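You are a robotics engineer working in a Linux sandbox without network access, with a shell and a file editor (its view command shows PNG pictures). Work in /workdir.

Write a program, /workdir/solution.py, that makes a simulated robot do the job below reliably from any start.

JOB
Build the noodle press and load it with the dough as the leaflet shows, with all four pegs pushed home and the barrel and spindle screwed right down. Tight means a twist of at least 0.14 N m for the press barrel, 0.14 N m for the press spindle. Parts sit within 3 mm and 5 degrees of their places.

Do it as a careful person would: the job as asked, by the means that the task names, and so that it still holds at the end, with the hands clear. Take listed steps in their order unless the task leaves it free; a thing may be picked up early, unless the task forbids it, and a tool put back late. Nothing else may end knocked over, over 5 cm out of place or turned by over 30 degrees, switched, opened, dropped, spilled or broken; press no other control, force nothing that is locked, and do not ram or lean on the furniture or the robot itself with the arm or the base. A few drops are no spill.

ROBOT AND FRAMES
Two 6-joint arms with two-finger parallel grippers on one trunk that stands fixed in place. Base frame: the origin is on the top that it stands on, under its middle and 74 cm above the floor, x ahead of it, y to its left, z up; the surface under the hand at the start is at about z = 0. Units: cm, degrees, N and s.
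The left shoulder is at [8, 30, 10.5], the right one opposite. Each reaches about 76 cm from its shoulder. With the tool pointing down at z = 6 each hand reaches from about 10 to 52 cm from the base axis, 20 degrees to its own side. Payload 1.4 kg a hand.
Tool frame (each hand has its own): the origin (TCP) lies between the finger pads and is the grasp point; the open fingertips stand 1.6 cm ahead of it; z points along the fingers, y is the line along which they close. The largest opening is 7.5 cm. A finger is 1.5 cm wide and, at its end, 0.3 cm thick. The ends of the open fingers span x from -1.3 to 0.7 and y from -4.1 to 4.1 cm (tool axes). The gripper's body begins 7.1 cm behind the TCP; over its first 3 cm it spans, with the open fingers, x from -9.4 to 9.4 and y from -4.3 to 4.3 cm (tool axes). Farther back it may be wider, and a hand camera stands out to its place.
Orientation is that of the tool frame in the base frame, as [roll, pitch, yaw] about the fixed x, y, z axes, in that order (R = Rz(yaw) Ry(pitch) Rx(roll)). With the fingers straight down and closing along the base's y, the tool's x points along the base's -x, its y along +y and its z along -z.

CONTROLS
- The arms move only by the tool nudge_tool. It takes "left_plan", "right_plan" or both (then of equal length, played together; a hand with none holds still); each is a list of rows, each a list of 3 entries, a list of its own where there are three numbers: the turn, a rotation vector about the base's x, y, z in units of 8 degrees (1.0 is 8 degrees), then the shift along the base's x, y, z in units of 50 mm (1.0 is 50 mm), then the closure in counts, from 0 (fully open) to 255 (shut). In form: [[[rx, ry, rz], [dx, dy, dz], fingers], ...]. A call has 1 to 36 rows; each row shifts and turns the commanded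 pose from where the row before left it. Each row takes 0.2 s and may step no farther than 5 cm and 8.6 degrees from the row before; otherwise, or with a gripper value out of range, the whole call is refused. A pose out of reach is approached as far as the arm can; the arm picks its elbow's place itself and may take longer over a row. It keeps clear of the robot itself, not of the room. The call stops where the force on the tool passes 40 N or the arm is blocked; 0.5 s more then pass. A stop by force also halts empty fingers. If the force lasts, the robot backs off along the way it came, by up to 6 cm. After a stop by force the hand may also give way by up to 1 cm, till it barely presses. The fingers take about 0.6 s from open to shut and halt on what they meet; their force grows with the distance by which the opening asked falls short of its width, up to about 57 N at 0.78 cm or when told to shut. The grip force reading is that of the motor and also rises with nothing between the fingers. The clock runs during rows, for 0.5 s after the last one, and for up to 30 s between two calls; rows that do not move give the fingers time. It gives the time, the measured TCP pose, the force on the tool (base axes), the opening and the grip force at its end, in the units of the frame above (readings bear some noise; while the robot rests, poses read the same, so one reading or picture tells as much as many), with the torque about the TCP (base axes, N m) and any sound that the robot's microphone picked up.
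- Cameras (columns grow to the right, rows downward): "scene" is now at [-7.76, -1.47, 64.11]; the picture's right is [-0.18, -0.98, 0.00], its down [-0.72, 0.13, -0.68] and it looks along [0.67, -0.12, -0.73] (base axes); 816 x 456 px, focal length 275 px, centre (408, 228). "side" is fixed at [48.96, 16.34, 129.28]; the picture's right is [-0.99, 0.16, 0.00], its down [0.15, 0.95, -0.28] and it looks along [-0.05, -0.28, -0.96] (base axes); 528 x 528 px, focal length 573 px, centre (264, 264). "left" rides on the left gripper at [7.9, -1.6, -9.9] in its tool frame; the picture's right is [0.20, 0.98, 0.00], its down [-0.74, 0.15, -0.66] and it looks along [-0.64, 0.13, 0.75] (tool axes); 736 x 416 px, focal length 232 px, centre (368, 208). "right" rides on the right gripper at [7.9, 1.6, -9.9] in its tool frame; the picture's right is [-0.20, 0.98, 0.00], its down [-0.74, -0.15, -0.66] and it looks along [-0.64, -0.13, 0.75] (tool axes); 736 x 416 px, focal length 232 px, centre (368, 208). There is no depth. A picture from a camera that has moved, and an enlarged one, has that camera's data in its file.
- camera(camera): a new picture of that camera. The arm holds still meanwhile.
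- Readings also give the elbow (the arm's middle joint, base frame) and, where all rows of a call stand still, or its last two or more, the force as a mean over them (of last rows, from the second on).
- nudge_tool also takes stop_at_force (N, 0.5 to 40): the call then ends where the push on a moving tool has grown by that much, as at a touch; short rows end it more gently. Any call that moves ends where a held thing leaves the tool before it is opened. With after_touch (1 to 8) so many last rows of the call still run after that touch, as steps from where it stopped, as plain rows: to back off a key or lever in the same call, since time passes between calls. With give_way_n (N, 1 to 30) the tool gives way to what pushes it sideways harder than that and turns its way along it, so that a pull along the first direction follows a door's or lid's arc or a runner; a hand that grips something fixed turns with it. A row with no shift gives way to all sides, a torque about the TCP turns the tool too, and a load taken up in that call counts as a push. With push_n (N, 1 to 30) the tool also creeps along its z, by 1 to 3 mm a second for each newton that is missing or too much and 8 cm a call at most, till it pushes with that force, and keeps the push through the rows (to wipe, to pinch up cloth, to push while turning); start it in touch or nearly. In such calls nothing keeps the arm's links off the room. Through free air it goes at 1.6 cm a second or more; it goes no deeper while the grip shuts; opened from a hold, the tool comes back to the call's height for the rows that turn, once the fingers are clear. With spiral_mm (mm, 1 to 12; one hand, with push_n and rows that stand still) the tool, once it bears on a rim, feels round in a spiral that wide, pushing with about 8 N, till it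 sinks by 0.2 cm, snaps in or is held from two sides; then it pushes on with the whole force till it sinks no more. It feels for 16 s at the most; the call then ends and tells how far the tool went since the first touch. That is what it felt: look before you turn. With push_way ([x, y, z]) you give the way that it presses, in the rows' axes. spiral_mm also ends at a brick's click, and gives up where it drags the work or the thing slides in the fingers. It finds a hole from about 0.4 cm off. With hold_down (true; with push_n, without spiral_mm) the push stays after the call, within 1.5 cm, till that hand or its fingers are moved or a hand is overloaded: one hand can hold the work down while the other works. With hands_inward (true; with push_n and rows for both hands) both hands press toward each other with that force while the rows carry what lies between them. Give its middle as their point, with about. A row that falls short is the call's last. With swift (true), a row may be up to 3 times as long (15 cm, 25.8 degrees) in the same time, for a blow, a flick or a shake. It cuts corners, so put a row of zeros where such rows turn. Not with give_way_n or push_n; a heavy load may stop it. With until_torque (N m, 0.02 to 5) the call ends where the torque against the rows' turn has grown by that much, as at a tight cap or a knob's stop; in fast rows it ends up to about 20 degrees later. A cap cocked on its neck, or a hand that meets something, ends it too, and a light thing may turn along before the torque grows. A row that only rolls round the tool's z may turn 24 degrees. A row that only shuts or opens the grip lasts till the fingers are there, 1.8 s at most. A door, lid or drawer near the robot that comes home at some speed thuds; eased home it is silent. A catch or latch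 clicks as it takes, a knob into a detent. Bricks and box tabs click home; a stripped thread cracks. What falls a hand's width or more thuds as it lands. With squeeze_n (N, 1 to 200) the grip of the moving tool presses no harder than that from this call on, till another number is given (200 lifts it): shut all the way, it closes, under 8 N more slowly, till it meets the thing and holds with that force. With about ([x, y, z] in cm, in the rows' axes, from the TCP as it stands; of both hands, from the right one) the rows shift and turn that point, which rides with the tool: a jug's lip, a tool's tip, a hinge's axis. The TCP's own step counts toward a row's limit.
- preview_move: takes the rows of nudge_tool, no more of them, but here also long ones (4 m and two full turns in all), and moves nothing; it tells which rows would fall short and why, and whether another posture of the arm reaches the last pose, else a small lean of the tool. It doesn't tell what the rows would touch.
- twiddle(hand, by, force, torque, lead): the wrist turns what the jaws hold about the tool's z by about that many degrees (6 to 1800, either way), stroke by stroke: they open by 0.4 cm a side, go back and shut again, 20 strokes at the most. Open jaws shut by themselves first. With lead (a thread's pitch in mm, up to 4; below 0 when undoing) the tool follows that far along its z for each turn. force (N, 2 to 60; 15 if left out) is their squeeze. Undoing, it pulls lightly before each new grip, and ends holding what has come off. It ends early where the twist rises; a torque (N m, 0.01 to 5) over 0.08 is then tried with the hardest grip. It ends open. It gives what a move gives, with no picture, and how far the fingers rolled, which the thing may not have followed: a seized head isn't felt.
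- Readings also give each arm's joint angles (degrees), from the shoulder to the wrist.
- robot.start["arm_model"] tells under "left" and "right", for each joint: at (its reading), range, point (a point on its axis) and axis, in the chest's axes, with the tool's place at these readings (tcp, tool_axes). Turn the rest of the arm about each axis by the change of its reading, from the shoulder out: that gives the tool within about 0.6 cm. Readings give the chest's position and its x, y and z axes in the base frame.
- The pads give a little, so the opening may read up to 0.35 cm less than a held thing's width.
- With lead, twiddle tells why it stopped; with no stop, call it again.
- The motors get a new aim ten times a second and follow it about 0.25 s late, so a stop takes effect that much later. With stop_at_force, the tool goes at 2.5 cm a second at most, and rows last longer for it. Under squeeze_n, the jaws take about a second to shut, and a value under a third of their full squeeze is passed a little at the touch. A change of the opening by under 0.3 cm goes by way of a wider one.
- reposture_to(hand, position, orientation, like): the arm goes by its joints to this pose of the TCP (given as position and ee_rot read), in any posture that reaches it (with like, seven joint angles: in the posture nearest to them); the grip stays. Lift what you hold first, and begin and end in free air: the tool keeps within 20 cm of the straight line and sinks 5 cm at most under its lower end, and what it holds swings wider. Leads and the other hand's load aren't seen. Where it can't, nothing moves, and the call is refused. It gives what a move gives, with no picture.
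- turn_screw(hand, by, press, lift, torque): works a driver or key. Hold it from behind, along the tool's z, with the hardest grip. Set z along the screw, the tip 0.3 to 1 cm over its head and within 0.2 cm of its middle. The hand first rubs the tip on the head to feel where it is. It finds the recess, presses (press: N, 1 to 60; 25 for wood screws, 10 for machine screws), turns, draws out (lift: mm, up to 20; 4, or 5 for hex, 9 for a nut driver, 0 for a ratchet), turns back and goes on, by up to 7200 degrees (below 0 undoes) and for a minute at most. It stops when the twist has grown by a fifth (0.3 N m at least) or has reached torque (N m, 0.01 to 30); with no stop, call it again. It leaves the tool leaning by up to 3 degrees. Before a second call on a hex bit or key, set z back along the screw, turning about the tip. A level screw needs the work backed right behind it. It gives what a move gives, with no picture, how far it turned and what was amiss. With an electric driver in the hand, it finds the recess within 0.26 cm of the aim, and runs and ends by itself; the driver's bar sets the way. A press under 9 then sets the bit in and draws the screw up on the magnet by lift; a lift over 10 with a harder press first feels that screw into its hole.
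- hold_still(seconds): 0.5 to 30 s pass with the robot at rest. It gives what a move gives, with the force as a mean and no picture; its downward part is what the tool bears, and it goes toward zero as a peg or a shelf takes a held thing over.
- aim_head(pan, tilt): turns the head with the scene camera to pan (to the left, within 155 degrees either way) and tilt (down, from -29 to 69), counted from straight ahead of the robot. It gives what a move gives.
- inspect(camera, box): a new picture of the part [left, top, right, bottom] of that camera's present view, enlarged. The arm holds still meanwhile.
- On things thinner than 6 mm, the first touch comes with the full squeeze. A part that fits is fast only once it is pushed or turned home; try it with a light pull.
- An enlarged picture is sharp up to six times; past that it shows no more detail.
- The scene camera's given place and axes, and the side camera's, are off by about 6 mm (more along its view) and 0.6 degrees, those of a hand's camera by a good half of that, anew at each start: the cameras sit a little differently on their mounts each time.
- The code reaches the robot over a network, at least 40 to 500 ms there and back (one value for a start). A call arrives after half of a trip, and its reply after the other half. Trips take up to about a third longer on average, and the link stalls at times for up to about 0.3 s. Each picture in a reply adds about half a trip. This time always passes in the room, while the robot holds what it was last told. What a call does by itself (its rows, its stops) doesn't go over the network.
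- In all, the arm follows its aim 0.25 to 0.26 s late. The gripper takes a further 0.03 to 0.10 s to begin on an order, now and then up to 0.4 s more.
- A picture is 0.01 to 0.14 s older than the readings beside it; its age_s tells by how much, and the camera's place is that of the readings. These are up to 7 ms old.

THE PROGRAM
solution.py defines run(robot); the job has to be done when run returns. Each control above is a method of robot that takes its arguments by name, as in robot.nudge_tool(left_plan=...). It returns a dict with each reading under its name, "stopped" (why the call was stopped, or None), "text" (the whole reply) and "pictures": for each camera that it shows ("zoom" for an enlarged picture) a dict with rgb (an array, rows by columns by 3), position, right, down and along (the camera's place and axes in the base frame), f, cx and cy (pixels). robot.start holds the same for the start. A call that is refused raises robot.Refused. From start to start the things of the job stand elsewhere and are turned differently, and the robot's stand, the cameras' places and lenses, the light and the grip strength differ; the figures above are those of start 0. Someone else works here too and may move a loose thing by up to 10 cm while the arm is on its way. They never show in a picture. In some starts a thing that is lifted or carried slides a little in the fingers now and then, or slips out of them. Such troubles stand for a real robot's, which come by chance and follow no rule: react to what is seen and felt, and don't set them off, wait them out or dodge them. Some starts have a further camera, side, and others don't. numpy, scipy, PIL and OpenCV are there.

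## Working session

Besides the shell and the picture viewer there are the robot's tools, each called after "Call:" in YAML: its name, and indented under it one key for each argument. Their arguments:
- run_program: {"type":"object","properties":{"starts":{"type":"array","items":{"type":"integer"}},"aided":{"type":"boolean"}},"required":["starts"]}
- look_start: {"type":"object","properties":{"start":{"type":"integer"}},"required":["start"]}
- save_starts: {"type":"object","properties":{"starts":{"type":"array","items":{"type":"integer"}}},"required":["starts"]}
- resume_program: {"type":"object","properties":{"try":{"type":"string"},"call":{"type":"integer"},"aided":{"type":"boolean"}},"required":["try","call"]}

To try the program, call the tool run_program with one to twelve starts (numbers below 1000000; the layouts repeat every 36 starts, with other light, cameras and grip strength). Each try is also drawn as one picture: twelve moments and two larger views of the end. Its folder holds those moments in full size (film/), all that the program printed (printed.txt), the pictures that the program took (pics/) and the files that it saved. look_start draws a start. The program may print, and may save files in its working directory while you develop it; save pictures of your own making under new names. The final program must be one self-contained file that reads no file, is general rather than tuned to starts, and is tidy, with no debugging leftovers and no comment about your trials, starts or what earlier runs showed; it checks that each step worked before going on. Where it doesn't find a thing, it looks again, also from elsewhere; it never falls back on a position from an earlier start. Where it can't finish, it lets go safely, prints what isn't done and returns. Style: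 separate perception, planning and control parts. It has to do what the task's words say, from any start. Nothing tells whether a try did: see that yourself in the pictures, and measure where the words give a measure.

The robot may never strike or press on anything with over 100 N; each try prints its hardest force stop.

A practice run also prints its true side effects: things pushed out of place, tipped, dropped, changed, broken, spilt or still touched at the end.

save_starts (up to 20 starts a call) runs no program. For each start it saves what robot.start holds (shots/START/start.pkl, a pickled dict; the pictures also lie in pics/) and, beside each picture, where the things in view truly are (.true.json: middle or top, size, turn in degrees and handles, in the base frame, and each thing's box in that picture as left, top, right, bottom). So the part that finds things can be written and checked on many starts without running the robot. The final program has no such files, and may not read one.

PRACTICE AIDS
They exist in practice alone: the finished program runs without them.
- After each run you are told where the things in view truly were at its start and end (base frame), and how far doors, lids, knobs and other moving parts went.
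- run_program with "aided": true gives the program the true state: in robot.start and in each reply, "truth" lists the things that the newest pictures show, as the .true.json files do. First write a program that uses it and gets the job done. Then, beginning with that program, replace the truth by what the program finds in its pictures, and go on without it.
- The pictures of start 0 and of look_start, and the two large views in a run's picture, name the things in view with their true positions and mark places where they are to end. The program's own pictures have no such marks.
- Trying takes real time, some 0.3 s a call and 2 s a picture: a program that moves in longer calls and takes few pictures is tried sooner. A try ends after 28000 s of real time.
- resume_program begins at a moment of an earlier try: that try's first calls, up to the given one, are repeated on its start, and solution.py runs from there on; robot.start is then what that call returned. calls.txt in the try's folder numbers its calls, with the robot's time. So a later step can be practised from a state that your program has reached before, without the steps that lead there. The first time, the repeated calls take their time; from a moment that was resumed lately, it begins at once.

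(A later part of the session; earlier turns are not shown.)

```bash
cd /workdir; cat src/10_geometry.py src/20_shapes.py src/22_hand.py
```

```text
"""Builds the noodle press of the leaflet and loads it with the dough.

The file has these parts: geometry, models, perception, planning, control, and the job.
Units are cm, degrees and N; a pose is a 4 x 4 matrix in the robot's base frame.
"""
import copy
import itertools
import re
from collections import namedtuple

import cv2
import numpy as np
from scipy.spatial import ConvexHull
from scipy.spatial.transform import Rotation

# ======================================================================
# Geometry
# ======================================================================

RAD = np.pi / 180
UP = np.array([0.0, 0.0, 1.0])
ORIGIN = np.eye(4)


def _turn_about(axis, degrees):
    i, j = (axis + 1) % 3, (axis + 2) % 3
    angle = np.asarray(degrees, float) * RAD
    T = np.zeros(angle.shape + (4, 4))
    T[..., axis, axis] = T[..., 3, 3] = 1
    T[..., i, i] = T[..., j, j] = np.cos(angle)
    T[..., j, i] = np.sin(angle)
    T[..., i, j] = -T[..., j, i]
    return T


def rot_x(degrees):
    return _turn_about(0, degrees)


def rot_y(degrees):
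    return _turn_about(1, degrees)


def rot_z(degrees):
    return _turn_about(2, degrees)


def shift(x, y=None, z=None):
    """The pose that only shifts: by three numbers, a vector, or an array of vectors."""
    vector = np.asarray(x if y is None else (x, y, z), float)
    T = np.tile(ORIGIN, vector.shape[:-1] + (1, 1))
    T[..., :3, 3] = vector
    return T


def inverse(T):
    out = np.zeros_like(T)
    out[..., :3, :3] = T[..., :3, :3].swapaxes(-1, -2)
    out[..., :3, 3:] = -out[..., :3, :3] @ T[..., :3, 3:]
    out[..., 3, 3] = 1
    return out


def apply(T, points):
    """Points carried by a pose, or by each of many poses."""
    turned = np.asarray(points, float) @ T[..., :3, :3].swapaxes(-1, -2)
    return turned + (T[:3, 3] if T.ndim == 2 else T[..., None, :3, 3])


def unit(v):
    v = np.asarray(v, float)
    return v / np.maximum(np.linalg.norm(v, axis=-1, keepdims=True), 1e-9)


def length(v):
    return float(np.linalg.norm(v))


def wrap(degrees, period=360.0):
    return (degrees + period / 2) % period - period / 2


def azimuth(v):
    return float(np.arctan2(v[1], v[0]) / RAD)


def yaw_of(T):
    return azimuth(T[:3, 0])


def angle_between(a, b):
    return float(np.arccos(np.clip(unit(a) @ unit(b), -1, 1)) / RAD)


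def tilt_of(T):
    return angle_between(T[:3, 2], UP)


def level(T):
    """The pose with the same origin and heading, standing upright."""
    return shift(T[:3, 3]) @ rot_z(yaw_of(T))


def moved(T, step):
    """T turned about its origin by step[:3] (radians) and shifted by step[3:]; either may be many."""
    step = np.asarray(step, float)
    turn = Rotation.from_rotvec(step[..., :3].copy()).as_matrix() @ T[..., :3, :3]
    out = shift(T[..., :3, 3] + step[..., 3:])
    out[..., :3, :3] = turn
    return out


def step_between(A, B):
    """The step that moves pose A to pose B."""
    turn = Rotation.from_matrix(B[..., :3, :3] @ A[..., :3, :3].swapaxes(-1, -2)).as_rotvec()
    return np.concatenate([turn, B[..., :3, 3] - A[..., :3, 3]], -1)


def distance_between(A, B):
    """How far two poses lie apart: cm and degrees."""
    step = step_between(A, B)
    return length(step[3:]), length(step[:3]) / RAD


def straight(A, B, spacing=1.0):
    """Poses on the straight way from A to B, without A; three degrees count as one cm."""
    move, turn = distance_between(A, B)
    count = int(max(move, turn / 3) / spacing) + 1
    return moved(A, np.outer(np.arange(1, count + 1) / count, step_between(A, B)))


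def turned_about(point, axis, degrees):
    """The motion, or motions, that turn the world about an axis through a point."""
    turn = np.multiply.outer(np.asarray(degrees, float) * RAD, np.r_[unit(axis), 0, 0, 0])
    return moved(shift(point), turn) @ shift(-np.asarray(point, float))


def spread(turn, move):
    """Covariance of a step from standard deviations in degrees and cm."""
    return np.diag(np.r_[np.broadcast_to(turn, 3) * RAD, np.broadcast_to(move, 3)] ** 2)


def carried_over(cov, offset):
    """The covariance of a step for a point that lies at an offset from the one that it is given for."""
    lever = np.eye(6)
    lever[3:, :3] = np.cross(np.eye(3), offset).T
    return lever @ cov @ lever.T


def along(corners, spacing):
    """Points on a chain of straight lines, no farther apart than spacing."""
    corners = np.asarray(corners, float)
    pieces = [np.linspace(a, b, int(length((b - a)[:3]) / spacing) + 1, endpoint=False)
              for a, b in zip(corners, corners[1:])]
    return np.concatenate(pieces + [corners[-1:]])


# ======================================================================
# Models: shapes
# ======================================================================

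def rectangle(hx, hy, z, x=0.0, y=0.0):
    return np.array([[x - hx, y - hy, z], [x + hx, y - hy, z], [x + hx, y + hy, z], [x - hx, y + hy, z]])


class Shape:
    """A rigid thing: convex solids, and the edges that a camera sees on it."""

    def __init__(self, spacing=0.3):
        self.spacing = spacing
        self.corners = []          # vertices of each convex solid
        self.planes = []           # its faces as rows (normal, offset)
        self.points = np.zeros((0, 3))
        self.tangents = np.zeros((0, 3))
        self.weights = np.zeros(0)
        self.cones = []            # (frame, r0, z0, r1, z1, spacing): their outlines depend on the view
        self._bounds = []

    def solid(self, corners):
        corners = np.asarray(corners, float)
        self.corners.append(corners)
        self.planes.append(np.unique(np.round(ConvexHull(corners).equations, 5), axis=0))
        return self

    def block(self, low, high):
        return self.solid(list(itertools.product(*zip(low, high))))

    def _stack(self, rims, heights):
        """One solid for each run of rims between two steps."""
        cuts = [0] + [k + 1 for k in range(len(rims) - 1) if heights[k + 1] == heights[k]] + [len(rims)]
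        for a, b in zip(cuts, cuts[1:]):
            self.solid(np.concatenate(rims[a:b]))

    def mark(self, points, tangents, weight):
        points = np.asarray(points, float)
        self.points = np.r_[self.points, points]
        self.tangents = np.r_[self.tangents, np.broadcast_to(tangents, points.shape)]
        self.weights = np.r_[self.weights, np.full(len(points), weight)]

    def line(self, a, b, weight=1.0):
        a, b = np.asarray(a, float), np.asarray(b, float)
        if length(b - a) > 0.2:
            count = int(np.ceil(np.clip(length(b - a) / self.spacing, 1, 30)))
            self.mark(a + np.outer((np.arange(count) + 0.5) / count, b - a), unit(b - a), weight)

    def loop(self, corners, weight=1.0):
        for a, b in zip(corners, np.roll(corners, -1, axis=0)):
            self.line(a, b, weight)

    def ring(self, radius, z, weight=1.0, frame=ORIGIN):
        count = int(np.clip(2 * np.pi * radius / self.spacing, 16, 80))
        angle = np.arange(count) * 2 * np.pi / count
        c, s = np.cos(angle), np.sin(angle)
        self.mark(apply(frame, np.c_[radius * c, radius * s, np.full(count, z)]),
                  np.c_[-s, c, 0 * c] @ frame[:3, :3].T, weight)

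    def loft(self, sections, frame=ORIGIN, weight=1.0):
        """A square bar from sections (z, half width along x, half width along y)."""
        rims = [apply(frame, rectangle(hx, hy, z)) for z, hx, hy in sections]
        for k, rim in enumerate(rims):
            near = [sections[n] for n in (k - 1, k + 1) if 0 <= n < len(sections)]
            for side in range(4):
                across = 2 if side % 2 == 0 else 1
                flush = len(near) == 2 and all(n[across] == sections[k][across] for n in near)
                if not flush:
                    self.line(rim[side], rim[(side + 1) % 4], weight * (1.0 if len(near) == 1 else 0.4))
        for lower, upper in zip(rims, rims[1:]):
            for a, b in zip(lower, upper):
                self.line(a, b, weight)
        self._stack(rims, [section[0] for section in sections])
        return self

    def lathe(self, profile, frame=ORIGIN):
        """A turned body from profile points (radius, z, weight of the ring there)."""
        circle = rot_z(np.arange(16) * 22.5)[:, :3, 0]
        for radius, z, weight in profile:
            if weight:
                self.ring(radius, z, weight, frame)
        for (r0, z0, _), (r1, z1, _) in zip(profile, profile[1:]):
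            if z1 - z0 > 0.35:
                self.cones.append((frame, r0, z0, r1, z1, self.spacing))
        self._stack([apply(frame, circle * r + UP * z) for r, z, _ in profile], [p[1] for p in profile])
        return self

    def joined(self, other, T):
        """A new shape of this one and another that stands in it at T."""
        both, back = Shape(), inverse(T)
        both.corners = self.corners + [apply(T, corners) for corners in other.corners]
        both.planes = self.planes + [planes @ back for planes in other.planes]
        both.points = np.r_[self.points, apply(T, other.points)]
        both.tangents = np.r_[self.tangents, other.tangents @ T[:3, :3].T]
        both.weights = np.r_[self.weights, other.weights]
        both.cones = self.cones + [(T @ cone[0],) + cone[1:] for cone in other.cones]
        return both

    def edges(self, eye):
        """Points, tangents and weights of the edges and outlines for an eye in the shape's frame."""
        points, tangents, weights = [self.points], [self.tangents], [self.weights]
        for frame, r0, z0, r1, z1, spacing in self.cones:
            e = apply(inverse(frame), eye)
            cosine = (r0 + (r1 - r0) / (z1 - z0) * (e[2] - z0)) / max(length(e[:2]), 1e-6)
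            if abs(cosine) < 0.98:
                count = int(np.ceil(np.hypot(z1 - z0, r1 - r0) / spacing))
                for side in (-1, 1):
                    angle = np.arctan2(e[1], e[0]) + side * np.arccos(cosine)
                    out = np.array([np.cos(angle), np.sin(angle), 0])
                    a, b = apply(frame, [out * r0 + UP * z0, out * r1 + UP * z1])
                    points.append(a + np.outer((np.arange(count) + 0.5) / count, b - a))
                    tangents.append(np.tile(unit(b - a), (count, 1)))
                    weights.append(np.ones(count))
        return np.concatenate(points), np.concatenate(tangents), np.concatenate(weights)

    def on_outline(self, eye, points, tangents):
        side = 0.06 * unit(np.cross(tangents, points - eye))
        left, right = (self.hides(eye, eye + 3 * (points + s * side - eye), 0.0) for s in (1, -1))
        return left != right

    def visible_edges(self, eye, count):
        """About count edge points that the eye sees; those of the outline weigh most."""
        points, tangents, weights = self.edges(eye)
        seen = np.flatnonzero(~self.hides(eye, points))
        seen = seen[::len(seen) // count + 1]
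        points, tangents = points[seen], tangents[seen]
        return points, tangents, np.where(self.on_outline(eye, points, tangents), 1.0, 0.6 * weights[seen])

    def hides(self, eye, points, grow=-0.02):
        """Which points lie behind the shape for this eye; all in the shape's frame."""
        hidden = np.zeros(len(points), bool)
        rays = points - eye
        heading = unit(rays)
        for planes, (centre, radius) in zip(self.planes, self.bounds()):
            aside = (centre - eye) @ (centre - eye) - (heading @ (centre - eye)) ** 2
            near = np.flatnonzero(aside < (radius + 2 * abs(grow)) ** 2)
            if len(near):
                start = planes[:, :3] @ eye + planes[:, 3] - grow
                rate = rays[near] @ planes[:, :3].T
                with np.errstate(divide='ignore', invalid='ignore'):
                    cross = -start / rate
                enter = np.where(rate < 0, cross, 0).max(1)
                leave = np.where(rate >= 0, cross, 1).min(1)
                hidden[near] |= np.maximum(enter, 0) < np.minimum(leave, 1)
        return hidden

    def bounds(self):
        """A ball round each solid."""
        for corners in self.corners[len(self._bounds):]:
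            centre = (corners.min(0) + corners.max(0)) / 2
            self._bounds.append((centre, np.linalg.norm(corners - centre, axis=1).max()))
        return self._bounds

    def vertices(self):
        return np.concatenate(self.corners)

    def middle(self):
        vertices = self.vertices()
        return (vertices.min(0) + vertices.max(0)) / 2

    def skin(self, spacing):
        """Evenly spread points on the edges and faces, to test the shape against others."""
        pool = [self.vertices(), self.points, self.core(400, 1.0)]
        kept = []
        for point in np.concatenate(pool):
            if not kept or np.linalg.norm(np.array(kept) - point, axis=1).min() > spacing:
                kept.append(point)
        return np.array(kept)

    def core(self, count, size=0.75):
        """Points inside the solids, each shrunk to this size."""
        random = np.random.default_rng(0)
        areas = np.array([ConvexHull(corners).area for corners in self.corners])
        points = []
        for corners, share in zip(self.corners, areas / areas.sum()):
            a, b = corners[random.integers(len(corners), size=(2, int(count * share) + 1))]
            mixed = a + (b - a) * random.random((len(a), 1))
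            points.append(corners.mean(0) + size * (mixed - corners.mean(0)))
        return np.concatenate(points)


class Obstacles:
    """Convex solids in the base frame."""
    FAR = 3.0

    def __init__(self, bodies):
        corners = [apply(T, points) for shape, T in bodies for points in shape.corners]
        self.planes = [planes @ inverse(T) for shape, T in bodies for planes in shape.planes]
        self.low = np.array([points.min(0) for points in corners]).reshape(-1, 3)
        self.high = np.array([points.max(0) for points in corners]).reshape(-1, 3)

    def gap(self, centres, radii=0.0):
        """For each row of balls, the least gap to the solids, up to FAR."""
        gaps = np.full(len(centres), self.FAR)
        reach = self.FAR + np.max(radii)
        low, high = centres.min(1) - reach, centres.max(1) + reach
        near = np.all((low[:, None] < self.high) & (high[:, None] > self.low), -1)
        for k in np.flatnonzero(near.any(0)):
            rows, planes = near[:, k], self.planes[k].astype(np.float32)
            points = centres[rows].astype(np.float32)
            outside = (planes[:, :3] @ points.reshape(-1, 3).T + planes[:, 3:]).max(0).reshape(len(points), -1)
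            gaps[rows] = np.minimum(gaps[rows], (outside - radii).min(1))
        return gaps


# ======================================================================
# Models: the hand and the arm
# ======================================================================

OPEN = 7.5
FINGER_FRONT = [(0.65, 1.55, 0.3), (0.6, -1.2, 0.8), (0.6, -5.2, 2.45), (0.6, -6.2, 2.5)]    # x, z, thickness
FINGER_BACK = [(-0.45, 1.55, 0.3), (-1.4, 0.5, 0.4), (-3.0, -1.25, 0.7), (-6.0, -3.6, 1.6), (-9.4, -4.8, 2.4)]


def finger_outline():
    """The edges of the open fingers that their own camera sees against the background."""
    shape = Shape(0.17)
    for side in (-1, 1):
        for chain in ([(0.594, 0.405, 1.0), (0.623, 0.785, -1.216), (0.597, 2.461, -5.2)],
                      [(-1.4, 0.009, 0.515), (-3.0, 0.106, -1.253), (-5.0, 0.252, -3.5)]):
            points = (np.array(chain) + [0, OPEN / 2, 0]) * [1, side, 1]
                shape.line(a, b)
        shape.mark([[0.703, side * (OPEN / 2 + 0.214), 1.39]], [0, 1, 0], 4.0)
    shape.corners.append(shape.points)
    return shape


def hand_shape(opening):
    """The hand's bulk, as far as it hides things from cameras."""
    shape = Shape().block((-9.5, -4.4, -8.2), (0.8, 4.4, -6.2)).block((-7.6, -3.2, -20), (-1.2, 3.2, -8.2))
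    for side in (-1, 1):
        for outline in (FINGER_FRONT[:2] + FINGER_BACK[:3], FINGER_FRONT[1:] + FINGER_BACK[2:]):
            shape.solid([(x, side * (opening / 2 + t * k), z) for x, z, t in outline for k in (0, 1)])
    return shape


def _finger_points():
    """Points on the edges of the finger on the side of +y, with the hand shut."""
    chains = [along([(x, k * t, z) for x, z, t in edge], spacing)
              for edge, spacing in ((FINGER_FRONT, 1.0), (FINGER_BACK, 1.1)) for k in (0, 1)]
    chains.append(along([(0.6, 2.5, -6), (-9.4, 2.5, -6)], 1.5))
    chains.append(along([(-1.0, 0.75, -1.0), (-3.0, 1.7, -3.6), (-5.0, 2.3, -5.0)], 1.3))
    return np.concatenate(chains)


FINGER_POINTS = _finger_points()
PALM_BALLS = np.concatenate([      # x, y, z, radius
    along([(0, -3.6, -7.2, 1), (0, 3.6, -7.2, 1), (-8.7, 3.6, -7.2, 1), (-8.7, -3.6, -7.2, 1),
           (-1.5, -3.6, -7.2, 1)], 2),
    along([(-4.4, 0, -10, 3.3), (-4.4, 0, -17, 3.3)], 2.5), [(-8, 0, -9.2, 2)]])
LINK_BALLS = {      # by the joint that carries them
    1: along([(0, 0, 13, 4.3), (-1, 0, 26.4, 5.2)], 5),
    2: along([(-5, 0, 1, 4.8), (-6, 0, 12, 3.9), (-6, 0, 24.5, 3.9)], 4),
    3: np.array([(0, 0, 3.5, 4.0), (0, 0, 7.4, 3.8), (-4.5, 0, 7.4, 3.9), (-7.5, 0, 7.4, 3.9)])}


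def camera_balls(place):
    """Balls round a hand camera at this place in the tool frame, and round its stalk."""
    centre = np.asarray(place) + [0.7, 0, -0.8]
    return np.r_[along([(0, 0, -11.8, 0.9), np.r_[centre + [-1.5, 0, -0.3], 0.9]], 2), [np.r_[centre, 1.7]]]


class Linkage:
    """One arm's six joints, as its motors read them."""
    LOW = np.array([-148.0, -88, 2, -88, 2, -118])
    HIGH = np.array([173.0, 118, 175, 88, 178, 118])
    UPPER_ARM, FOREARM, WRIST = 26.4, np.array([-6, 0, 24.5]), 7.4
    TOOL = np.array([4.4, 0, 16.62])
    CROOK = np.arctan2(6, 24.5) / RAD

    def __init__(self, side):
        self.sign = 1 if side == 'left' else -1
        self.foot = np.array([6, 30 * self.sign, 10.5])

    def frames(self, q):
        """The frame behind each joint, and the tool's, for one posture or many."""
        q, s = np.asarray(q, float), self.sign
        frames = [shift(self.foot) @ rot_z(-s * q[..., 0])]
        for link in (shift(2, 0, 0) @ rot_y(q[..., 1]), shift(0, 0, self.UPPER_ARM) @ rot_y(q[..., 2]),
                     shift(self.FOREARM) @ rot_y(q[..., 3]), shift(0, 0, self.WRIST) @ rot_x(s * (90 - q[..., 4])),
                     rot_z(-s * q[..., 5]), shift(self.TOOL)):
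            frames.append(frames[-1] @ link)
        return frames

    def tool(self, q):
        return self.frames(q)[-1]

    def axes(self, q):
        """Direction and a point of each joint's axis, and the tool's pose."""
        frames = self.frames(q)
        picks = zip(frames, (2, 1, 1, 1, 0, 2), (-self.sign, 1, 1, 1, -self.sign, -self.sign))
        directions = np.stack([sign * frame[..., :3, column] for frame, column, sign in picks], -2)
        return directions, np.stack([frame[..., :3, 3] for frame in frames[:6]], -2), frames[6]

    def solve(self, T):
        """Joint angles for tool poses; not numbers where the arm is too short."""
        wrist = T[..., :3, 3] - T[..., :3, :3] @ self.TOOL - self.foot
        heading = np.arctan2(wrist[..., 1], wrist[..., 0]) / RAD
        M = rot_z(-heading) @ T
        swing = np.arcsin(np.clip(-M[..., 1, 2], -1, 1)) / RAD
        pitch = (np.arctan2(M[..., 0, 2], M[..., 2, 2]) / RAD + 60) % 360 - 60
        N = rot_x(-swing) @ rot_y(-pitch) @ M
        roll = np.arctan2(N[..., 1, 0], N[..., 0, 0]) / RAD
        out = np.hypot(wrist[..., 0], wrist[..., 1]) - 2 - self.WRIST * np.sin(pitch * RAD)
        up = wrist[..., 2] - self.WRIST * np.cos(pitch * RAD)
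        a, b = self.UPPER_ARM, length(self.FOREARM)
        with np.errstate(invalid='ignore'):
            bend = np.arccos((out ** 2 + up ** 2 - a * a - b * b) / (2 * a * b))
        shoulder = (np.arctan2(out, up) - np.arctan2(b * np.sin(bend), a + b * np.cos(bend))) / RAD
        elbow = bend / RAD + self.CROOK
        return np.stack([-self.sign * heading, shoulder, elbow, pitch - shoulder - elbow,
                         90 - self.sign * swing, -self.sign * roll], -1)

    def margin(self, q):
        """Degrees left to the nearest limit or singular posture."""
        lean = np.cumsum(q[..., 1:4], -1) * RAD
        out = (2 + self.UPPER_ARM * np.sin(lean[..., 0]) + self.WRIST * np.sin(lean[..., 2])
               + length(self.FOREARM) * np.sin(lean[..., 1] - self.CROOK * RAD))
        free = np.minimum(q - self.LOW, self.HIGH - q).min(-1)
        free = np.min([free, q[..., 2] - self.CROOK - 10, 2 * (out - 9), 84 - abs(q[..., 4] - 90)], 0)
        return np.nan_to_num(free, nan=-99.0)

    def gravity(self, q, load):
        """About the torque (N m) of the arm's weight and of a load (N) at each joint."""
        directions, points, tool = self.axes(q)
        tip = tool[..., :3, 3]
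        weights = [(1, points[..., 1:3, :].mean(-2), 12.8), (2, points[..., 2:4, :].mean(-2), 9.8),
                   (3, points[..., 3:5, :].mean(-2), 4.4), (4, points[..., 4, :], 3.9),
                   (5, tip - 9 * tool[..., :3, 2], 6.4), (5, tip, load)]
        torque = np.zeros(points.shape[:-1])
        for joint, centre, weight in weights:
            lever = np.cross(centre[..., None, :] - points, -UP * weight) / 100
            torque[..., :joint + 1] += np.sum(lever * directions, -1)[..., :joint + 1]
        return torque
```

```bash
cd /workdir; cat src/25_parts.py src/28_world.py
```

```text
# ======================================================================
# Models: the parts of the press, where they go, and what else is on the table
# ======================================================================

# With a blind grip the hand camera can't see the part go into its seat.
Grip = namedtuple('Grip', 'pose width cost blind', defaults=[False])


def hand_at(point, heading, tilt, pad=(0.1, 0.9)):
    """The tool, leaning toward heading by tilt and closing level, with this spot (x, z) of its pads at point."""
    return shift(point) @ rot_z(heading) @ rot_y(180 - tilt) @ shift(-pad[0], 0, -pad[1])


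def tips_at(x, floor, heading, tilt):
    """Like hand_at, above the point (x, 0), with the fingertips reaching down to floor."""
    T = hand_at((x, 0, 0), heading, tilt)
    lowest = apply(T, [(x, 0, z) for x, z, _ in (FINGER_FRONT[0], FINGER_BACK[0])])[:, 2].min()
    return shift(0, 0, floor - lowest) @ T


class Kind:
    """A sort of thing. period is its symmetry about z in degrees, 0 if it is round.

    It is gripped with the force squeeze, under which it gets narrower by give."""

    def __init__(self, name, shape, colour, period, grips=(), lying=(), weight=0.0, squeeze=200.0, give=0.0):
        self.name, self.shape, self.colour, self.period = name, shape, colour, period
        self.weight, self.squeeze, self.give = weight, squeeze, give
        self.grips = list(grips)
        self.turns = rot_z(np.arange(0, 360, period or 15))
        self.rests = [ORIGIN] + [self.laid(turn) for turn in lying]
        self.skin = shape.skin(max(0.9, np.ptp(shape.vertices(), axis=0).max() / 14))
        self.core = shape.core(30)
        self.bulk = length(np.ptp(shape.vertices(), axis=0))

    def laid(self, turn):
        """The thing turned so, with its lowest point on a surface and its middle over the origin."""
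        middle = apply(turn, self.shape.middle())
        return shift(-middle[0], -middle[1], -apply(turn, self.shape.vertices())[:, 2].min()) @ turn


POST_X = 8.0
BASE_TOP, TENON = 2.7, 2.0
BED_Z, BEAM_Z, POST_TOP = 8.8, 21.4, 26.0
BED_TOP, BEAM_TOP = BED_Z + 1.7, BEAM_Z + 2.0
COLLAR_TOP = BED_Z + 2.57
DIE_Z = COLLAR_TOP - 0.54
DOUGH_Z = DIE_Z + 1.5
PLUNGER_Z = DOUGH_Z + 2.8
BARREL_TOP = BED_TOP + 6.2


def board(half_width, height, slot):
    shape = Shape(0.5).loft([(0, 11.5, half_width), (height, 11.5, half_width)])
    for side in (-1, 1):
        shape.loop(rectangle(0.86, slot, height, side * POST_X), 1.6)
    shape.spacing = 0.3
    return shape


def make_base():
    shape = board(5.5, BASE_TOP, 1.56).lathe([(3.5, BASE_TOP, 0.2), (3.5, 3.2, 0.25)])
    grips = [Grip(tips_at(0, BASE_TOP + 0.05, heading, tilt), 7.0, (tilt / 25) ** 2)
             for heading in range(0, 360, 15) for tilt in (0, 10, 20, 30, 40)]
    return Kind('base', shape, 'red wood', 180, grips, weight=6.7)


def make_post():
    shape = Shape(0.4).loft([(0, 0.5, 1.2), (0.4, 0.8, 1.5), (TENON, 0.8, 1.5), (TENON, 0.8, 2.79), (8.1, 0.8, 2.79),
                             (8.1, 0.8, 1.8), (20.2, 0.8, 1.8), (20.7, 0.8, 1.5), (20.7, 0.8, 1.2), (24.8, 0.8, 1.2),
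                             (25.3, 0.5, 0.9)])
    for x, z in itertools.product((-0.8, 0.8), (9.86, 22.68)):
        shape.loop([(x, -0.54, z), (x, 0.54, z), (x, 0.54, z + 1.1), (x, -0.54, z + 1.1)], 1.6)
    grips = [Grip(hand_at((0, y, z), 90, tilt, (0, 0.2)), 1.6, abs(tilt - 62) / 30)
             for y, z, tilt in ((-1.6, 6.2, 56), (-0.6, 6.2, 62), (-0.3, 6.6, 69))]
    grips += [Grip(hand_at((0, 0, z), 90, tilt, (0, -0.3)), 1.6, 0.5, True)
              for z, tilt in ((16, 50), (12.5, 62), (12.5, 75), (12.5, 90), (16, 90))]
    grips += [Grip(hand_at((0, 0, 12.5), 0, tilt, (0.2, 1.1)), 3.6, 1 + abs(tilt - 75) / 60, True)
              for tilt in (55, 70, 90, 110)]
    return Kind('post', shape, 'pale wood', 180, grips, [rot_y(90)], weight=1.0)


def make_bowl():
    shape = Shape(0.35).lathe([(2.95, 0, 1), (4.73, 2.24, 0.15), (5.0, 4.4, 1.6)])
    wall = shift(4.8, 0, 3.6) @ rot_y(7) @ shift(0, 0, -3.6)
    grips = [Grip(wall @ tips_at(0, 2.8, heading, tilt), 0.3, abs(tilt) / 40)
             for heading in (-90, 90) for tilt in (0, 15, 30, 42)]
    return Kind('bowl', shape, 'steel', 0, grips, weight=0.8, squeeze=30)


def make_bed():
    shape = board(2.8, 1.7, 1.88).lathe([(1.95, 1.7, 0.8), (1.95, 2.57, 1.5)])
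    shape.ring(1.6, 2.57, 1.5)
    grips = [Grip(tips_at(0, 1.78, heading, tilt), 3.9, abs(heading - 90) / 90)
             for heading in range(0, 180, 15) for tilt in (0, 20, 35, 41, 47)]
    return Kind('bed', shape, 'red wood', 180, grips, weight=2.2)


def make_beam():
    shape = board(2.1, 2.0, 1.27)
    shape.ring(1.4, 2.0, 1.5)
    shape.ring(0.75, 2.0, 1.5)
    grips = [Grip(tips_at(x, 0.35, 0, tilt), 4.2, abs(x) / 3)
             for x in (0, -2.5) for tilt in (-15, 0, 20, 35, 41, 46)]
    grips += [Grip(tips_at(0, 0.7, 0, 50), 4.2, 0.5)]
    return Kind('beam', shape, 'red wood', 180, grips, [rot_x(90)], weight=1.9)


def make_peg():
    shape = Shape(0.2).loft([(0.03, 0.77, 0.77), (1.77, 0.77, 0.77)], shift(-1.6, 0, 0), 0.25)
    shape.loft([(-0.83, 0.46, 0.47), (1.7, 0.46, 0.47), (2.4, 0.26, 0.26)], shift(0, 0, 0.46) @ rot_y(90), 0.25)
    grips = [Grip(tips_at(-1.7, 0.3, 0, tilt), 1.55, 0) for tilt in (-15, 0, 20, 35, 43, 47)]
    grips += [Grip(tips_at(-1.6, 0.3, 180, tilt), 1.55, 0.3) for tilt in (-15, 0, 20, 35)]
    grips += [Grip(tips_at(-1.6, 1.02, heading, tilt), 1.55, 0.6) for heading in (-90, 90) for tilt in (32, 40, 47)]
    return Kind('peg', shape, 'dark wood', 360, grips, [rot_x(90), rot_x(-90), rot_x(180)], weight=0.1)


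# The open hand round a peg's head and its post, above the shaft; the hand shuts to push the peg home.
PINCHES = [Grip(tips_at(-1.4, 1.25, heading, tilt), 5.7, abs(tilt - 75) / 40)
           for heading in (-90, 90) for tilt in (45, 55, 65, 75, 86)]


def make_die():
    shape = Shape(0.2).lathe([(1.38, 0, 0.4), (1.57, 0.2, 0.4), (1.57, 0.54, 0), (1.95, 0.54, 1), (1.95, 1.35, 0.4),
                              (1.8, 1.5, 0.6)])
    grips = [Grip(tips_at(0, 0.65, 0, tilt), 3.9, abs(tilt - 15) / 40) for tilt in (0, 15, 30, 42)]
    return Kind('die', shape, 'brass', 0, grips, [rot_y(180)], weight=1.0, squeeze=30)


def make_barrel():
    shape = Shape(0.25).lathe([(2.4, 0, 1), (2.4, 6.2, 1)])
    shape.ring(2.15, 6.2, 1.5)
    grips = [Grip(tips_at(0, 3.4, 0, tilt), 4.8, abs(tilt - 35) / 40) for tilt in (0, 20, 35, 45, 55)]
    return Kind('barrel', shape, 'brass', 0, grips, [rot_y(90), rot_y(180)], weight=2.4, squeeze=30)


def make_dough():
    shape = Shape(0.2).lathe([(1.49, 0, 0.3), (1.8, 0.3, 0.6), (1.8, 2.5, 0.6), (1.49, 2.8, 0.6)])
    grips = [Grip(tips_at(0, 1.3, 0, tilt), 3.6, abs(tilt - 25) / 40) for tilt in (0, 20, 32, 45)]
    return Kind('dough', shape, 'white', 0, grips, [rot_y(90)], weight=0.3, squeeze=2.5, give=0.45)


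def make_plunger():
    shape = Shape(0.2).lathe([(1.72, 0, 0.3), (1.9, 0.18, 0.6), (1.9, 1.4, 1), (1.0, 1.4, 0.4), (1.0, 4.6, 0.4),
                              (0.8, 4.8, 0.4)])
    grips = [Grip(tips_at(0, 2.6, 0, tilt), 2.0, abs(tilt - 25) / 40) for tilt in (0, 20, 32, 45, 55)]
    return Kind('plunger', shape, 'pale wood', 0, grips, [rot_y(105), rot_y(180)], weight=0.2, squeeze=25)


def make_spindle():
    shape = Shape(0.25).lathe([(0.65, 0, 1), (0.65, 5.5, 0), (1.5, 5.5, 1), (1.5, 7.5, 0.5), (1.3, 7.7, 0.6)])
    shape.spacing = 0.12
    for side in (-1, 1):
        shape.lathe([(0.4, 1.45, 0.4), (0.4, 3.0, 1)], shift(0, 0, 6.6) @ rot_y(90 * side))
    grips = [Grip(tips_at(0, 5.6, heading, tilt), 3.0, abs(heading) / 40)
             for heading in (-20, 0, 20) for tilt in (0, 20, 38, 46, 54)]
    grips += [Grip(hand_at((0, 0, 3.0), 90, tilt), 1.3, 2) for tilt in (70, 85, 100)]
    return Kind('spindle', shape, 'brass', 180, grips, [rot_x(90)], weight=2.0)


TRAY_FLOOR, TRAY_RIM = 0.5, 1.3


def make_tray(name):
    """A tray with its block; the leaflet stands behind the one for the fittings."""
    shape = Shape(1.0)
    for side in (-1, 1):
        shape.block((12.3 * side, -16.7, 0), (12.72 * side, 16.7, TRAY_RIM - 0.1))
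        shape.block((-12.7, 16.3 * side, 0), (12.7, 16.72 * side, TRAY_RIM - 0.1))
        for x, y, z in ((12.88, 16.87, TRAY_RIM), (12.75, 16.78, 0.05)):
            shape.line((x * side, -15, z), (x * side, 15, z), 1.5)
            shape.line((-11, y * side, z), (11, y * side, z), 1.5)
    shape.spacing = 0.6
    if name == 'frame tray':
        shape.loft([(TRAY_FLOOR, 8, 3), (2.6, 8, 3)], shift(0, 11, 0), 0.5)
    else:
        shape.loft([(TRAY_FLOOR, 2.2, 2.2), (3.1, 2.2, 2.2)], shift(7.5, 11, 0), 0.5)
    kind = Kind(name, shape, 'tray wood', 360)
    kind.core = np.array([(x, y, TRAY_FLOOR) for x in np.linspace(-11, 11, 6) for y in np.linspace(-15, 15, 7)])
    return kind


BASE, POST, BOWL, BED, BEAM, PEG = make_base(), make_post(), make_bowl(), make_bed(), make_beam(), make_peg()
DIE, BARREL, DOUGH, PLUNGER, SPINDLE = make_die(), make_barrel(), make_dough(), make_plunger(), make_spindle()
FRAME_TRAY, FITTINGS_TRAY = make_tray('frame tray'), make_tray('fittings tray')
KIT = {BASE: 1, BED: 1, BEAM: 1, POST: 2, BOWL: 1, BARREL: 1, DIE: 1, SPINDLE: 1, DOUGH: 1, PLUNGER: 1, PEG: 4}


TURNING_GRIPS = {BARREL: [Grip(tips_at(0, 3.6, 0, tilt), 4.8, tilt / 100) for tilt in (10, 20, 30, 40, 50)],
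                 SPINDLE: [Grip(tips_at(0, 5.75, 0, tilt), 6.0, tilt / 100) for tilt in (42, 48, 55, 62)]}
PITCH = {BARREL: 0.25, SPINDLE: 0.4}


class Seat:
    """A part's place in the base's frame.

    The part comes from the direction entry, meets the press when it is travel cm away,
    and stays in the hand till it is drop cm away."""

    def __init__(self, name, kind, pose, entry, travel, drop):
        self.name, self.kind, self.pose = name, kind, pose
        self.entry, self.travel, self.drop = entry, travel, drop


def seat_from_above(name, kind, x, z, meets, drop=0.0):
    return Seat(name, kind, shift(x, 0, z), UP, meets - z, drop)


def peg_seat(name, side, z):
    pose = shift(side * POST_X, 0, z) @ rot_z(90 + 90 * side)
    return Seat(name, PEG, pose, np.array([side, 0.0, 0.0]), 3.2, 2.15)


LEAFLET_ORDER = [
    seat_from_above('first post', POST, -POST_X, BASE_TOP - TENON, BASE_TOP),
    seat_from_above('second post', POST, POST_X, BASE_TOP - TENON, BASE_TOP),
    seat_from_above('bowl', BOWL, 0, BASE_TOP, BASE_TOP + 0.5),
    seat_from_above('bed', BED, 0, BED_Z, POST_TOP),
    peg_seat('first lower peg', -1, BED_TOP),
    peg_seat('second lower peg', 1, BED_TOP),
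    seat_from_above('die', DIE, 0, DIE_Z, COLLAR_TOP),
    seat_from_above('barrel', BARREL, 0, BED_TOP, DOUGH_Z, 0.55),
    seat_from_above('dough', DOUGH, 0, DOUGH_Z, BARREL_TOP, BARREL_TOP - DOUGH_Z - 1.1),
    seat_from_above('plunger', PLUNGER, 0, PLUNGER_Z, BARREL_TOP),
    seat_from_above('beam', BEAM, 0, BEAM_Z, POST_TOP),
    peg_seat('first upper peg', -1, BEAM_TOP),
    peg_seat('second upper peg', 1, BEAM_TOP),
    seat_from_above('spindle', SPINDLE, 0, PLUNGER_Z + 4.8, BEAM_TOP, 2.5)]


class Estimate:
    """A pose with the covariance of its error; without one it counts as known."""

    def __init__(self, T, cov=None):
        self.T = T.copy()
        self.cov = cov


class Thing(Estimate):
    """A thing on the table. The base's shape grows as parts are added to it."""

    def __init__(self, kind, T):
        super().__init__(T)
        self.kind, self.shape = kind, kind.shape

    @property
    def centre(self):
        return apply(self.T, self.kind.shape.middle())

    def bottom(self):
        return apply(self.T, self.shape.vertices())[:, 2].min()

    def upright(self):
        return tilt_of(self.T) < 20


def make_feet(margin):
    shape = Shape()
    for y in (-30, 30):
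        shape.block((2 - margin, y - 10.3 - margin, 0), (10 + margin, y + 10.3 + margin, 1.5 + margin))
        shape.lathe([(5.2 + margin, 0, 0), (5.2 + margin, 14 + margin, 0)], shift(6, y, 0))
    return shape


ARM_FEET = make_feet(0.0)
WALL = Shape().block((70, -150, -5), (90, 150, 100))
CAMERA_POLE = Shape().lathe([(6.2, 0, 0), (6.2, 10, 0), (4.0, 14, 0)])
CAMERA_POLE.lathe([(3.3, 0, 0), (3.3, 65, 0)], shift(0.5, 0, 10) @ rot_y(-11))
FIXTURES = ARM_FEET.joined(WALL, ORIGIN).joined(CAMERA_POLE, ORIGIN)
# The room that the leaning leaflet takes, in the frame of the fittings tray.
LEAFLET = Shape().solid([(x, y, z) for x in (-24, 24) for y, z in ((18.3, 0), (31, 30), (45, 0), (45, 30))])


class World:
    """What is known to be on the table; a part in a hand isn't among it."""

    def __init__(self):
        self.things = []
        self.seated = {}      # for each seat that is taken, its part's pose in the base's frame

    def all(self, *kinds):
        return [thing for thing in self.things if thing.kind in kinds]

    def one(self, kind):
        return next(iter(self.all(kind)), None)

    def is_press(self, thing):
        return thing.kind is BASE and bool(self.seated)

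    def set_seat(self, seat, T):
        """Makes a part one with the base, at this pose in its frame; None takes it off again."""
        self.seated[seat] = T
        self.seated = {seat: T for seat, T in self.seated.items() if T is not None}
        self.one(BASE).shape = self.press_shape()

    def press_shape(self, without=()):
        shape = BASE.shape
        for seat, T in self.seated.items():
            if seat not in without:
                shape = shape.joined(seat.kind.shape, T)
        return shape

    def new_thing(self, kind, T):
        thing = Thing(kind, T)
        if kind is BASE:
            thing.shape = self.press_shape()
        return thing

    def missing(self):
        """How many parts of each kind are neither on the table nor in the press."""
        known = [thing.kind for thing in self.things] + [seat.kind for seat in self.seated]
        return {kind: count - known.count(kind) for kind, count in KIT.items() if count > known.count(kind)}

    def trays(self):
        return self.all(FRAME_TRAY, FITTINGS_TRAY)

    def floor_at(self, points):
        """The height of the surface under points."""
        floor = np.zeros(np.shape(points)[:-1])
        for tray in self.trays():
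            local = np.abs(apply(inverse(tray.T), points))
            floor = np.where((local[..., 0] < 12.8) & (local[..., 1] < 16.8), TRAY_FLOOR, floor)
        return floor

    def bodies(self, without=()):
        """Shape and pose of all that stands in an arm's way, without some things or the parts in some seats."""
        bodies = [(self.press_shape(without) if thing.kind is BASE else thing.shape, thing.T)
                  for thing in self.things if thing not in without]
        return bodies + [(LEAFLET, tray.T) for tray in self.all(FITTINGS_TRAY)] + [(FIXTURES, ORIGIN)]
```

```bash
cd /workdir; cat src/50_room.py src/52_holds.py
```

```text
# ======================================================================
# Planning: free room and ways through it
# ======================================================================

class Stuck(Exception):
    """A step can't be done as things stand."""


FOLDED = np.array([-20.0, 78, 72, 90, 0])      # the outer five joints of an arm that is drawn in and up


def arm_balls(model, q, opening):
    """Centres and radii of balls that cover fingertips, fingers, palm and links, for many postures."""
    frames = model.frames(q)
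    finger = FINGER_POINTS + np.multiply.outer(np.broadcast_to(opening, len(q)), [[0, 0.5, 0]])
    fingers = apply(frames[6], np.concatenate([finger, finger * [1, -1, 1]], 1))
    tips = np.tile(FINGER_POINTS[:, 2] > -1.5, 2)
    links = np.concatenate([apply(frames[joint], balls[:, :3]) for joint, balls in LINK_BALLS.items()], 1)
    return [(fingers[:, tips], 0.0), (fingers[:, ~tips], 0.0),
            (apply(frames[6], model.palm[:, :3]), model.palm[:, 3]),
            (links, np.concatenate(list(LINK_BALLS.values()))[:, 3])]


def arm_shape(model, q):
    """An arm's bulk as convex solids."""
    _, (fingers, _), (palm, radii), _ = arm_balls(model, q[None], OPEN)
    frames = model.frames(q)
    groups = [(apply(frames[joint], balls[:, :3]), balls[:, 3]) for joint, balls in LINK_BALLS.items()]
    tips = apply(frames[6], [(0, side * 4.1, 1.6) for side in (-1, 1)])
    groups += [(palm[0], radii), (np.r_[fingers[0], tips], np.zeros(len(fingers[0]) + 2))]
    rays = unit([ray for ray in itertools.product((-1, 0, 1), repeat=3) if any(ray)])
    shape = Shape()
    for centres, radii in groups:
        outermost = np.argmax(centres @ rays.T + radii[:, None], 0)
        shape.solid(centres[outermost] + (radii[outermost, None] + 0.2) * rays)
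    return shape


class Room:
    """The room that one arm has. Its fingers may touch the handled thing, which stands on floor."""
    LEAST = np.array([0.03, 0.25, 0.35, 1.0])
    WANTED = np.array([0.8, 1.3, 1.8, 3.0])
    CRUISING = np.array([2.5, 8.0])      # gap to things and height above the table on the way
    FORBIDDEN = Obstacles([(make_feet(2.2), ORIGIN)])      # the robot keeps its hands out of this

    def __init__(self, model, bodies, handled=(), floor=0.0):
        self.model, self.floor = model, floor
        self.others, self.handled = Obstacles(bodies), Obstacles(handled)

    def gaps(self, q, opening):
        """The gaps of fingertips, fingers, palm and links to things, and their heights."""
        groups = arm_balls(self.model, q, opening)
        gaps = np.stack([self.others.gap(*group) for group in groups], 1)
        for k in (0, 1, 2):
            gaps[:, k] = np.minimum(gaps[:, k], self.FORBIDDEN.gap(*groups[k]))
        for k in (2, 3):
            gaps[:, k] = np.minimum(gaps[:, k], self.handled.gap(*groups[k]))
        (palm, radii), (links, thickness) = groups[2:]
        upper_arm = len(LINK_BALLS[1])
        apart = np.linalg.norm(palm[:, :, None] - links[:, None, :upper_arm], axis=-1)
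        gaps[:, 3] = np.minimum(gaps[:, 3], (apart - radii[:, None] - thickness[:upper_arm]).min((1, 2)))
        return gaps, np.stack([(centres[..., 2] - radii).min(1) for centres, radii in groups], 1)

    def reach_cost(self, tools):
        q = self.model.solve(tools)
        margin = self.model.linkage.margin(q)
        near = np.maximum(margin, 0)
        return q, np.where(margin > 0, 2 * np.exp(-near / 7) + 3 * np.exp(-near / 2), np.inf)

    def cost(self, tools, opening):
        """How cramped the arm is with its tool at each of these poses; infinite where it can't be."""
        q, cost = self.reach_cost(tools)
        reached = np.isfinite(cost)
        if reached.any():
            gaps, heights = self.gaps(q[reached], np.broadcast_to(opening, cost.shape)[reached])
            heights -= self.floor
            heights[:, 0] += np.where(heights[:, 0] > 0.05, 1, -1)
            gaps = np.minimum(gaps, heights)
            cramped = 3 * np.sum(np.maximum(1 - gaps / self.WANTED, 0) ** 2, 1)
            cost[reached] += np.where((gaps < self.LEAST).any(1), np.inf, cramped)
        return cost

    def leeway(self, q, opening, load):
        """The least gap and height of the arm and of the points that it carries in its tool's frame."""
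        gaps, heights = self.gaps(q, opening)
        leeway = np.c_[gaps.min(1), heights.min(1)]
        if load is not None:
            points = apply(self.model.tool(q), load)
            leeway = np.minimum(leeway, np.c_[self.others.gap(points), points[..., 2].min(1)])
        return leeway

    def way_out(self, T, opening, load=None):
        """The end of the best straight move, up or back, that gets the tool clear of things."""
        backward = -T[:3, 2]
        flat = unit(backward * [1, 1, 0] + 0.05 * UP)
        best = -np.inf, T
        for direction in unit([UP, UP + backward, backward, flat + backward, flat]):
            tools = shift(np.outer(np.arange(0, 9.1, 0.75), direction)) @ T
            q, cost = self.reach_cost(tools)
            count = np.isfinite(np.cumsum(cost[1:])).sum() + 1
            if count > 1 and np.isfinite(q[0]).all():
                gaps, heights = self.leeway(q[:count], opening, load).T
                worst = np.minimum.accumulate(np.minimum(gaps - min(gaps[0], 1.0), 0))
                scores = 6 * worst + gaps + 0.3 * np.minimum(heights, self.CRUISING[1])
                best = max(best, (scores.max(), tools[scores.argmax()]), key=lambda pair: pair[0])
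        return best[1]

    def detours(self, start, goal, count, wild, random):
        """Postures beside the straight way. Unless wild, they leave the tool's tilt as it is."""
        linkage = self.model.linkage
        line = start + np.clip(random.uniform(-0.3, 1.3, (count, 1)), 0, 1) * (goal - start)
        tools = linkage.tool(line)
        offsets = (random.normal(size=(count, 3)) * [0.7, 0.7, 0.5] + 0.7 * UP) * random.uniform(2, 18, (count, 1))
        nodes = linkage.solve(shift(offsets) @ tools)
        folded = np.c_[line[:, 0], np.tile(FOLDED, (count, 1))]
        nodes = np.where(np.isfinite(nodes), nodes, line)
        nodes += min(1, 3 * wild) * random.random((count, 1)) ** 2 * (folded - nodes)
        return nodes + wild * random.normal(size=nodes.shape) * random.random((count, 1)) * [25, 25, 30, 45, 45, 70]

    def exits(self, start):
        """Postures that lie straight above, behind and around one."""
        T = self.model.linkage.tool(start)
        rays = (rot_z(np.arange(0, 360, 45))[:, None] @ rot_y([-10, -45]))[..., :3, 0].reshape(-1, 3)
        q = self.model.linkage.solve(shift(np.r_[8 * rays, [4 * UP, 9 * UP, 15 * UP, -8 * T[:3, 2]]]) @ T)
        return q[np.isfinite(q).all(1)]

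    def route(self, start, goal, opening, load=None):
        """Postures that lead from start to goal with room to spare, on straight lines of the joints."""
        linkage = self.model.linkage
        ends = np.array([start, goal])
        end_leeway = self.leeway(ends, opening, load)
        least_margin = min(linkage.margin(ends).min(), 5) - 1
        random = np.random.default_rng(0)

        def free(q):
            away = np.linalg.norm((q[:, None] - ends) * JOINT_SCALE, axis=-1)
            needed = np.minimum(self.CRUISING, (end_leeway + away[..., None] * [0.15, 0.5 * slack]).min(1))
            return np.all(self.leeway(q, opening, load) > needed * slack - 0.25, 1) & (linkage.margin(q) > least_margin)

        for count, slack, wild in ((40, 1.0, 0), (100, 0.8, 0.15), (200, 0.6, 0.4), (400, 0.4, 1)):
            if free(joint_line(start, goal)).all():
                return ends
            trees = [Tree(end, free, self.exits(end)) for end in ends]
            for k, target in enumerate(self.detours(start, goal, count, wild, random)):
                one, other = trees[::-1] if k % 2 else trees
                one.grow(target)
                if other.grow(one.nodes[-1]):
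                    return shortened(trees[0].last_branch()[::-1] + trees[1].last_branch()[1:], free)
        raise Stuck('there is no free way for the arm')


JOINT_SCALE = np.array([0.7, 0.7, 0.6, 0.35, 0.35, 0.2])      # about how many cm a degree moves the hand


def joint_line(a, b):
    return np.linspace(a, b, int(length((b - a) * JOINT_SCALE) / 1.3) + 3)


class Tree:
    """Postures that are linked to a root by free lines."""

    def __init__(self, root, free, first_targets):
        self.nodes, self.parents, self.free = [root], [None], free
        for target in first_targets:
            self.grow(target, 0)

    def grow(self, target, parent=None):
        """Goes from the nearest node toward a target as far as the way is free; tells whether it gets there."""
        if parent is None:
            parent = np.linalg.norm((np.array(self.nodes) - target) * JOINT_SCALE, axis=1).argmin()
        line = joint_line(self.nodes[parent], target)
        steps = np.cumprod(self.free(line[1:])).sum()
        arrived = steps == len(line) - 1
        if arrived or steps > 2:
            for step in list(range(6, steps - 2, 6)) + [steps if arrived else steps - 1]:
                self.nodes.append(line[step])
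                self.parents.append(parent)
                parent = len(self.nodes) - 1
        return arrived

    def last_branch(self):
        branch = [len(self.nodes) - 1]
        while self.parents[branch[-1]] is not None:
            branch.append(self.parents[branch[-1]])
        return [self.nodes[k] for k in branch]


def shortened(way, free):
    """The way without the corners that can be cut."""
    for _ in range(2):
        fine, way = np.concatenate([joint_line(a, b)[:-1:4] for a, b in zip(way, way[1:])] + [way[-1:]]), way[:1]
        at, way = 0, list(way)
        while at < len(fine) - 1:
            at = next((k for k in range(len(fine) - 1, at + 1, -1) if free(joint_line(fine[at], fine[k])).all()), at + 1)
            way.append(fine[at])
        way.reverse()
    return np.array(way)


# ======================================================================
# Planning: how to hold a part, and where to put it
# ======================================================================

# A hold: the tool's pose on the part, the part's pose, and where the empty hand comes from or leaves to.
Hold = namedtuple('Hold', 'cost grip tool part back')
FINGER_GAP = 0.9
BACK_OFF = 4.5
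HOVER = 2.2         # the base is carried so high
STANDOFF = 1.2      # a part waits so far from the press before it goes in


def opening_for(width, gap=FINGER_GAP):
    return np.minimum(width + 2 * gap, OPEN)


def best_holds(room, grips, poses, way, shunned, gap=FINGER_GAP):
    """For each grip the best hold on a part at one of poses, from which it can be shifted along way.

    Holds near the shunned poses of the tool, at which something has gone wrong, cost more."""
    tools = poses @ np.array([grip.pose for grip in grips])[:, None]
    widths = np.array([grip.width for grip in grips])[:, None] + np.zeros(tools.shape[:2])

    def add(cost, moved_tools, opening, share):
        alive = np.isfinite(cost)
        cost = cost.copy()
        if alive.any():
            cost[alive] += share * room.cost(moved_tools[alive], opening[alive])
        return cost

    cost = add(np.zeros(widths.shape), tools, opening_for(widths, gap), 1.0)
    for T in shunned:
        cost += 2.5 * ((np.linalg.norm(tools[..., :3, 3] - T[:3, 3], axis=-1) < 7)
                       & (np.sum(tools[..., :3, :3] * T[:3, :3], (-1, -2)) > 1 + 2 * np.cos(14 * RAD)))
    for offset in way:
        cost = add(cost, shift(offset) @ tools, widths, 0.7 / len(way))
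    backward = -tools[..., :3, 2]
    options = []
    level_way = unit(backward * [1, 1, 0] + 0.1 * UP)
    for direction, lean, extra in ((backward, 0, 0.0), (UP + 0 * backward, 0, 0.1), (level_way, 10, 0.2)):
        option = np.where(np.sum(direction * backward, -1) < 0.55, np.inf, cost + extra)
        back, half_way = (shift(share * BACK_OFF * direction) @ tools @ rot_y(-share * lean) for share in (1, 0.5))
        for stop in (back, half_way):
            option = add(option, stop, opening_for(widths, gap), 0.25)
        options.append((option, back))
    costs, backs = (np.array(values) for values in zip(*options))
    holds = []
    for g, grip in enumerate(grips):
        option, p = np.unravel_index(costs[:, g].argmin(), costs[:, g].shape)
        holds.append(Hold(costs[option, g, p], grip, tools[g, p], poses[p], backs[option, g, p]))
    return holds


def lift_for(kind):
    return {POST: 3.5, BASE: HOVER}.get(kind, 2.5)


def holds_on_table(model, bodies, kind, T, grips, shunned=()):
    """The holds for picking a part up at T, or for putting it down there."""
    floor = apply(T, kind.shape.vertices())[:, 2].min()
    room = Room(model, bodies, [(kind.shape, T)], floor)
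    return best_holds(room, grips, T @ kind.turns, [lift_for(kind) * UP], shunned)


def holds_at_seat(model, bodies, press, seat, grips, shunned=()):
    """The holds for bringing a part to its seat."""
    entry = press[:3, :3] @ seat.entry
    T = shift(seat.drop * entry) @ press @ seat.pose
    span = seat.travel + STANDOFF - seat.drop
    way = np.outer(np.linspace(0, span, int(span / 4) + 2)[1:], entry)
    room = Room(model, bodies, [(seat.kind.shape, T)])
    holds = best_holds(room, grips, T @ seat.kind.turns, way, shunned, 0.5)
    return [hold._replace(cost=np.inf) if hold.grip.blind else hold for hold in holds]
```

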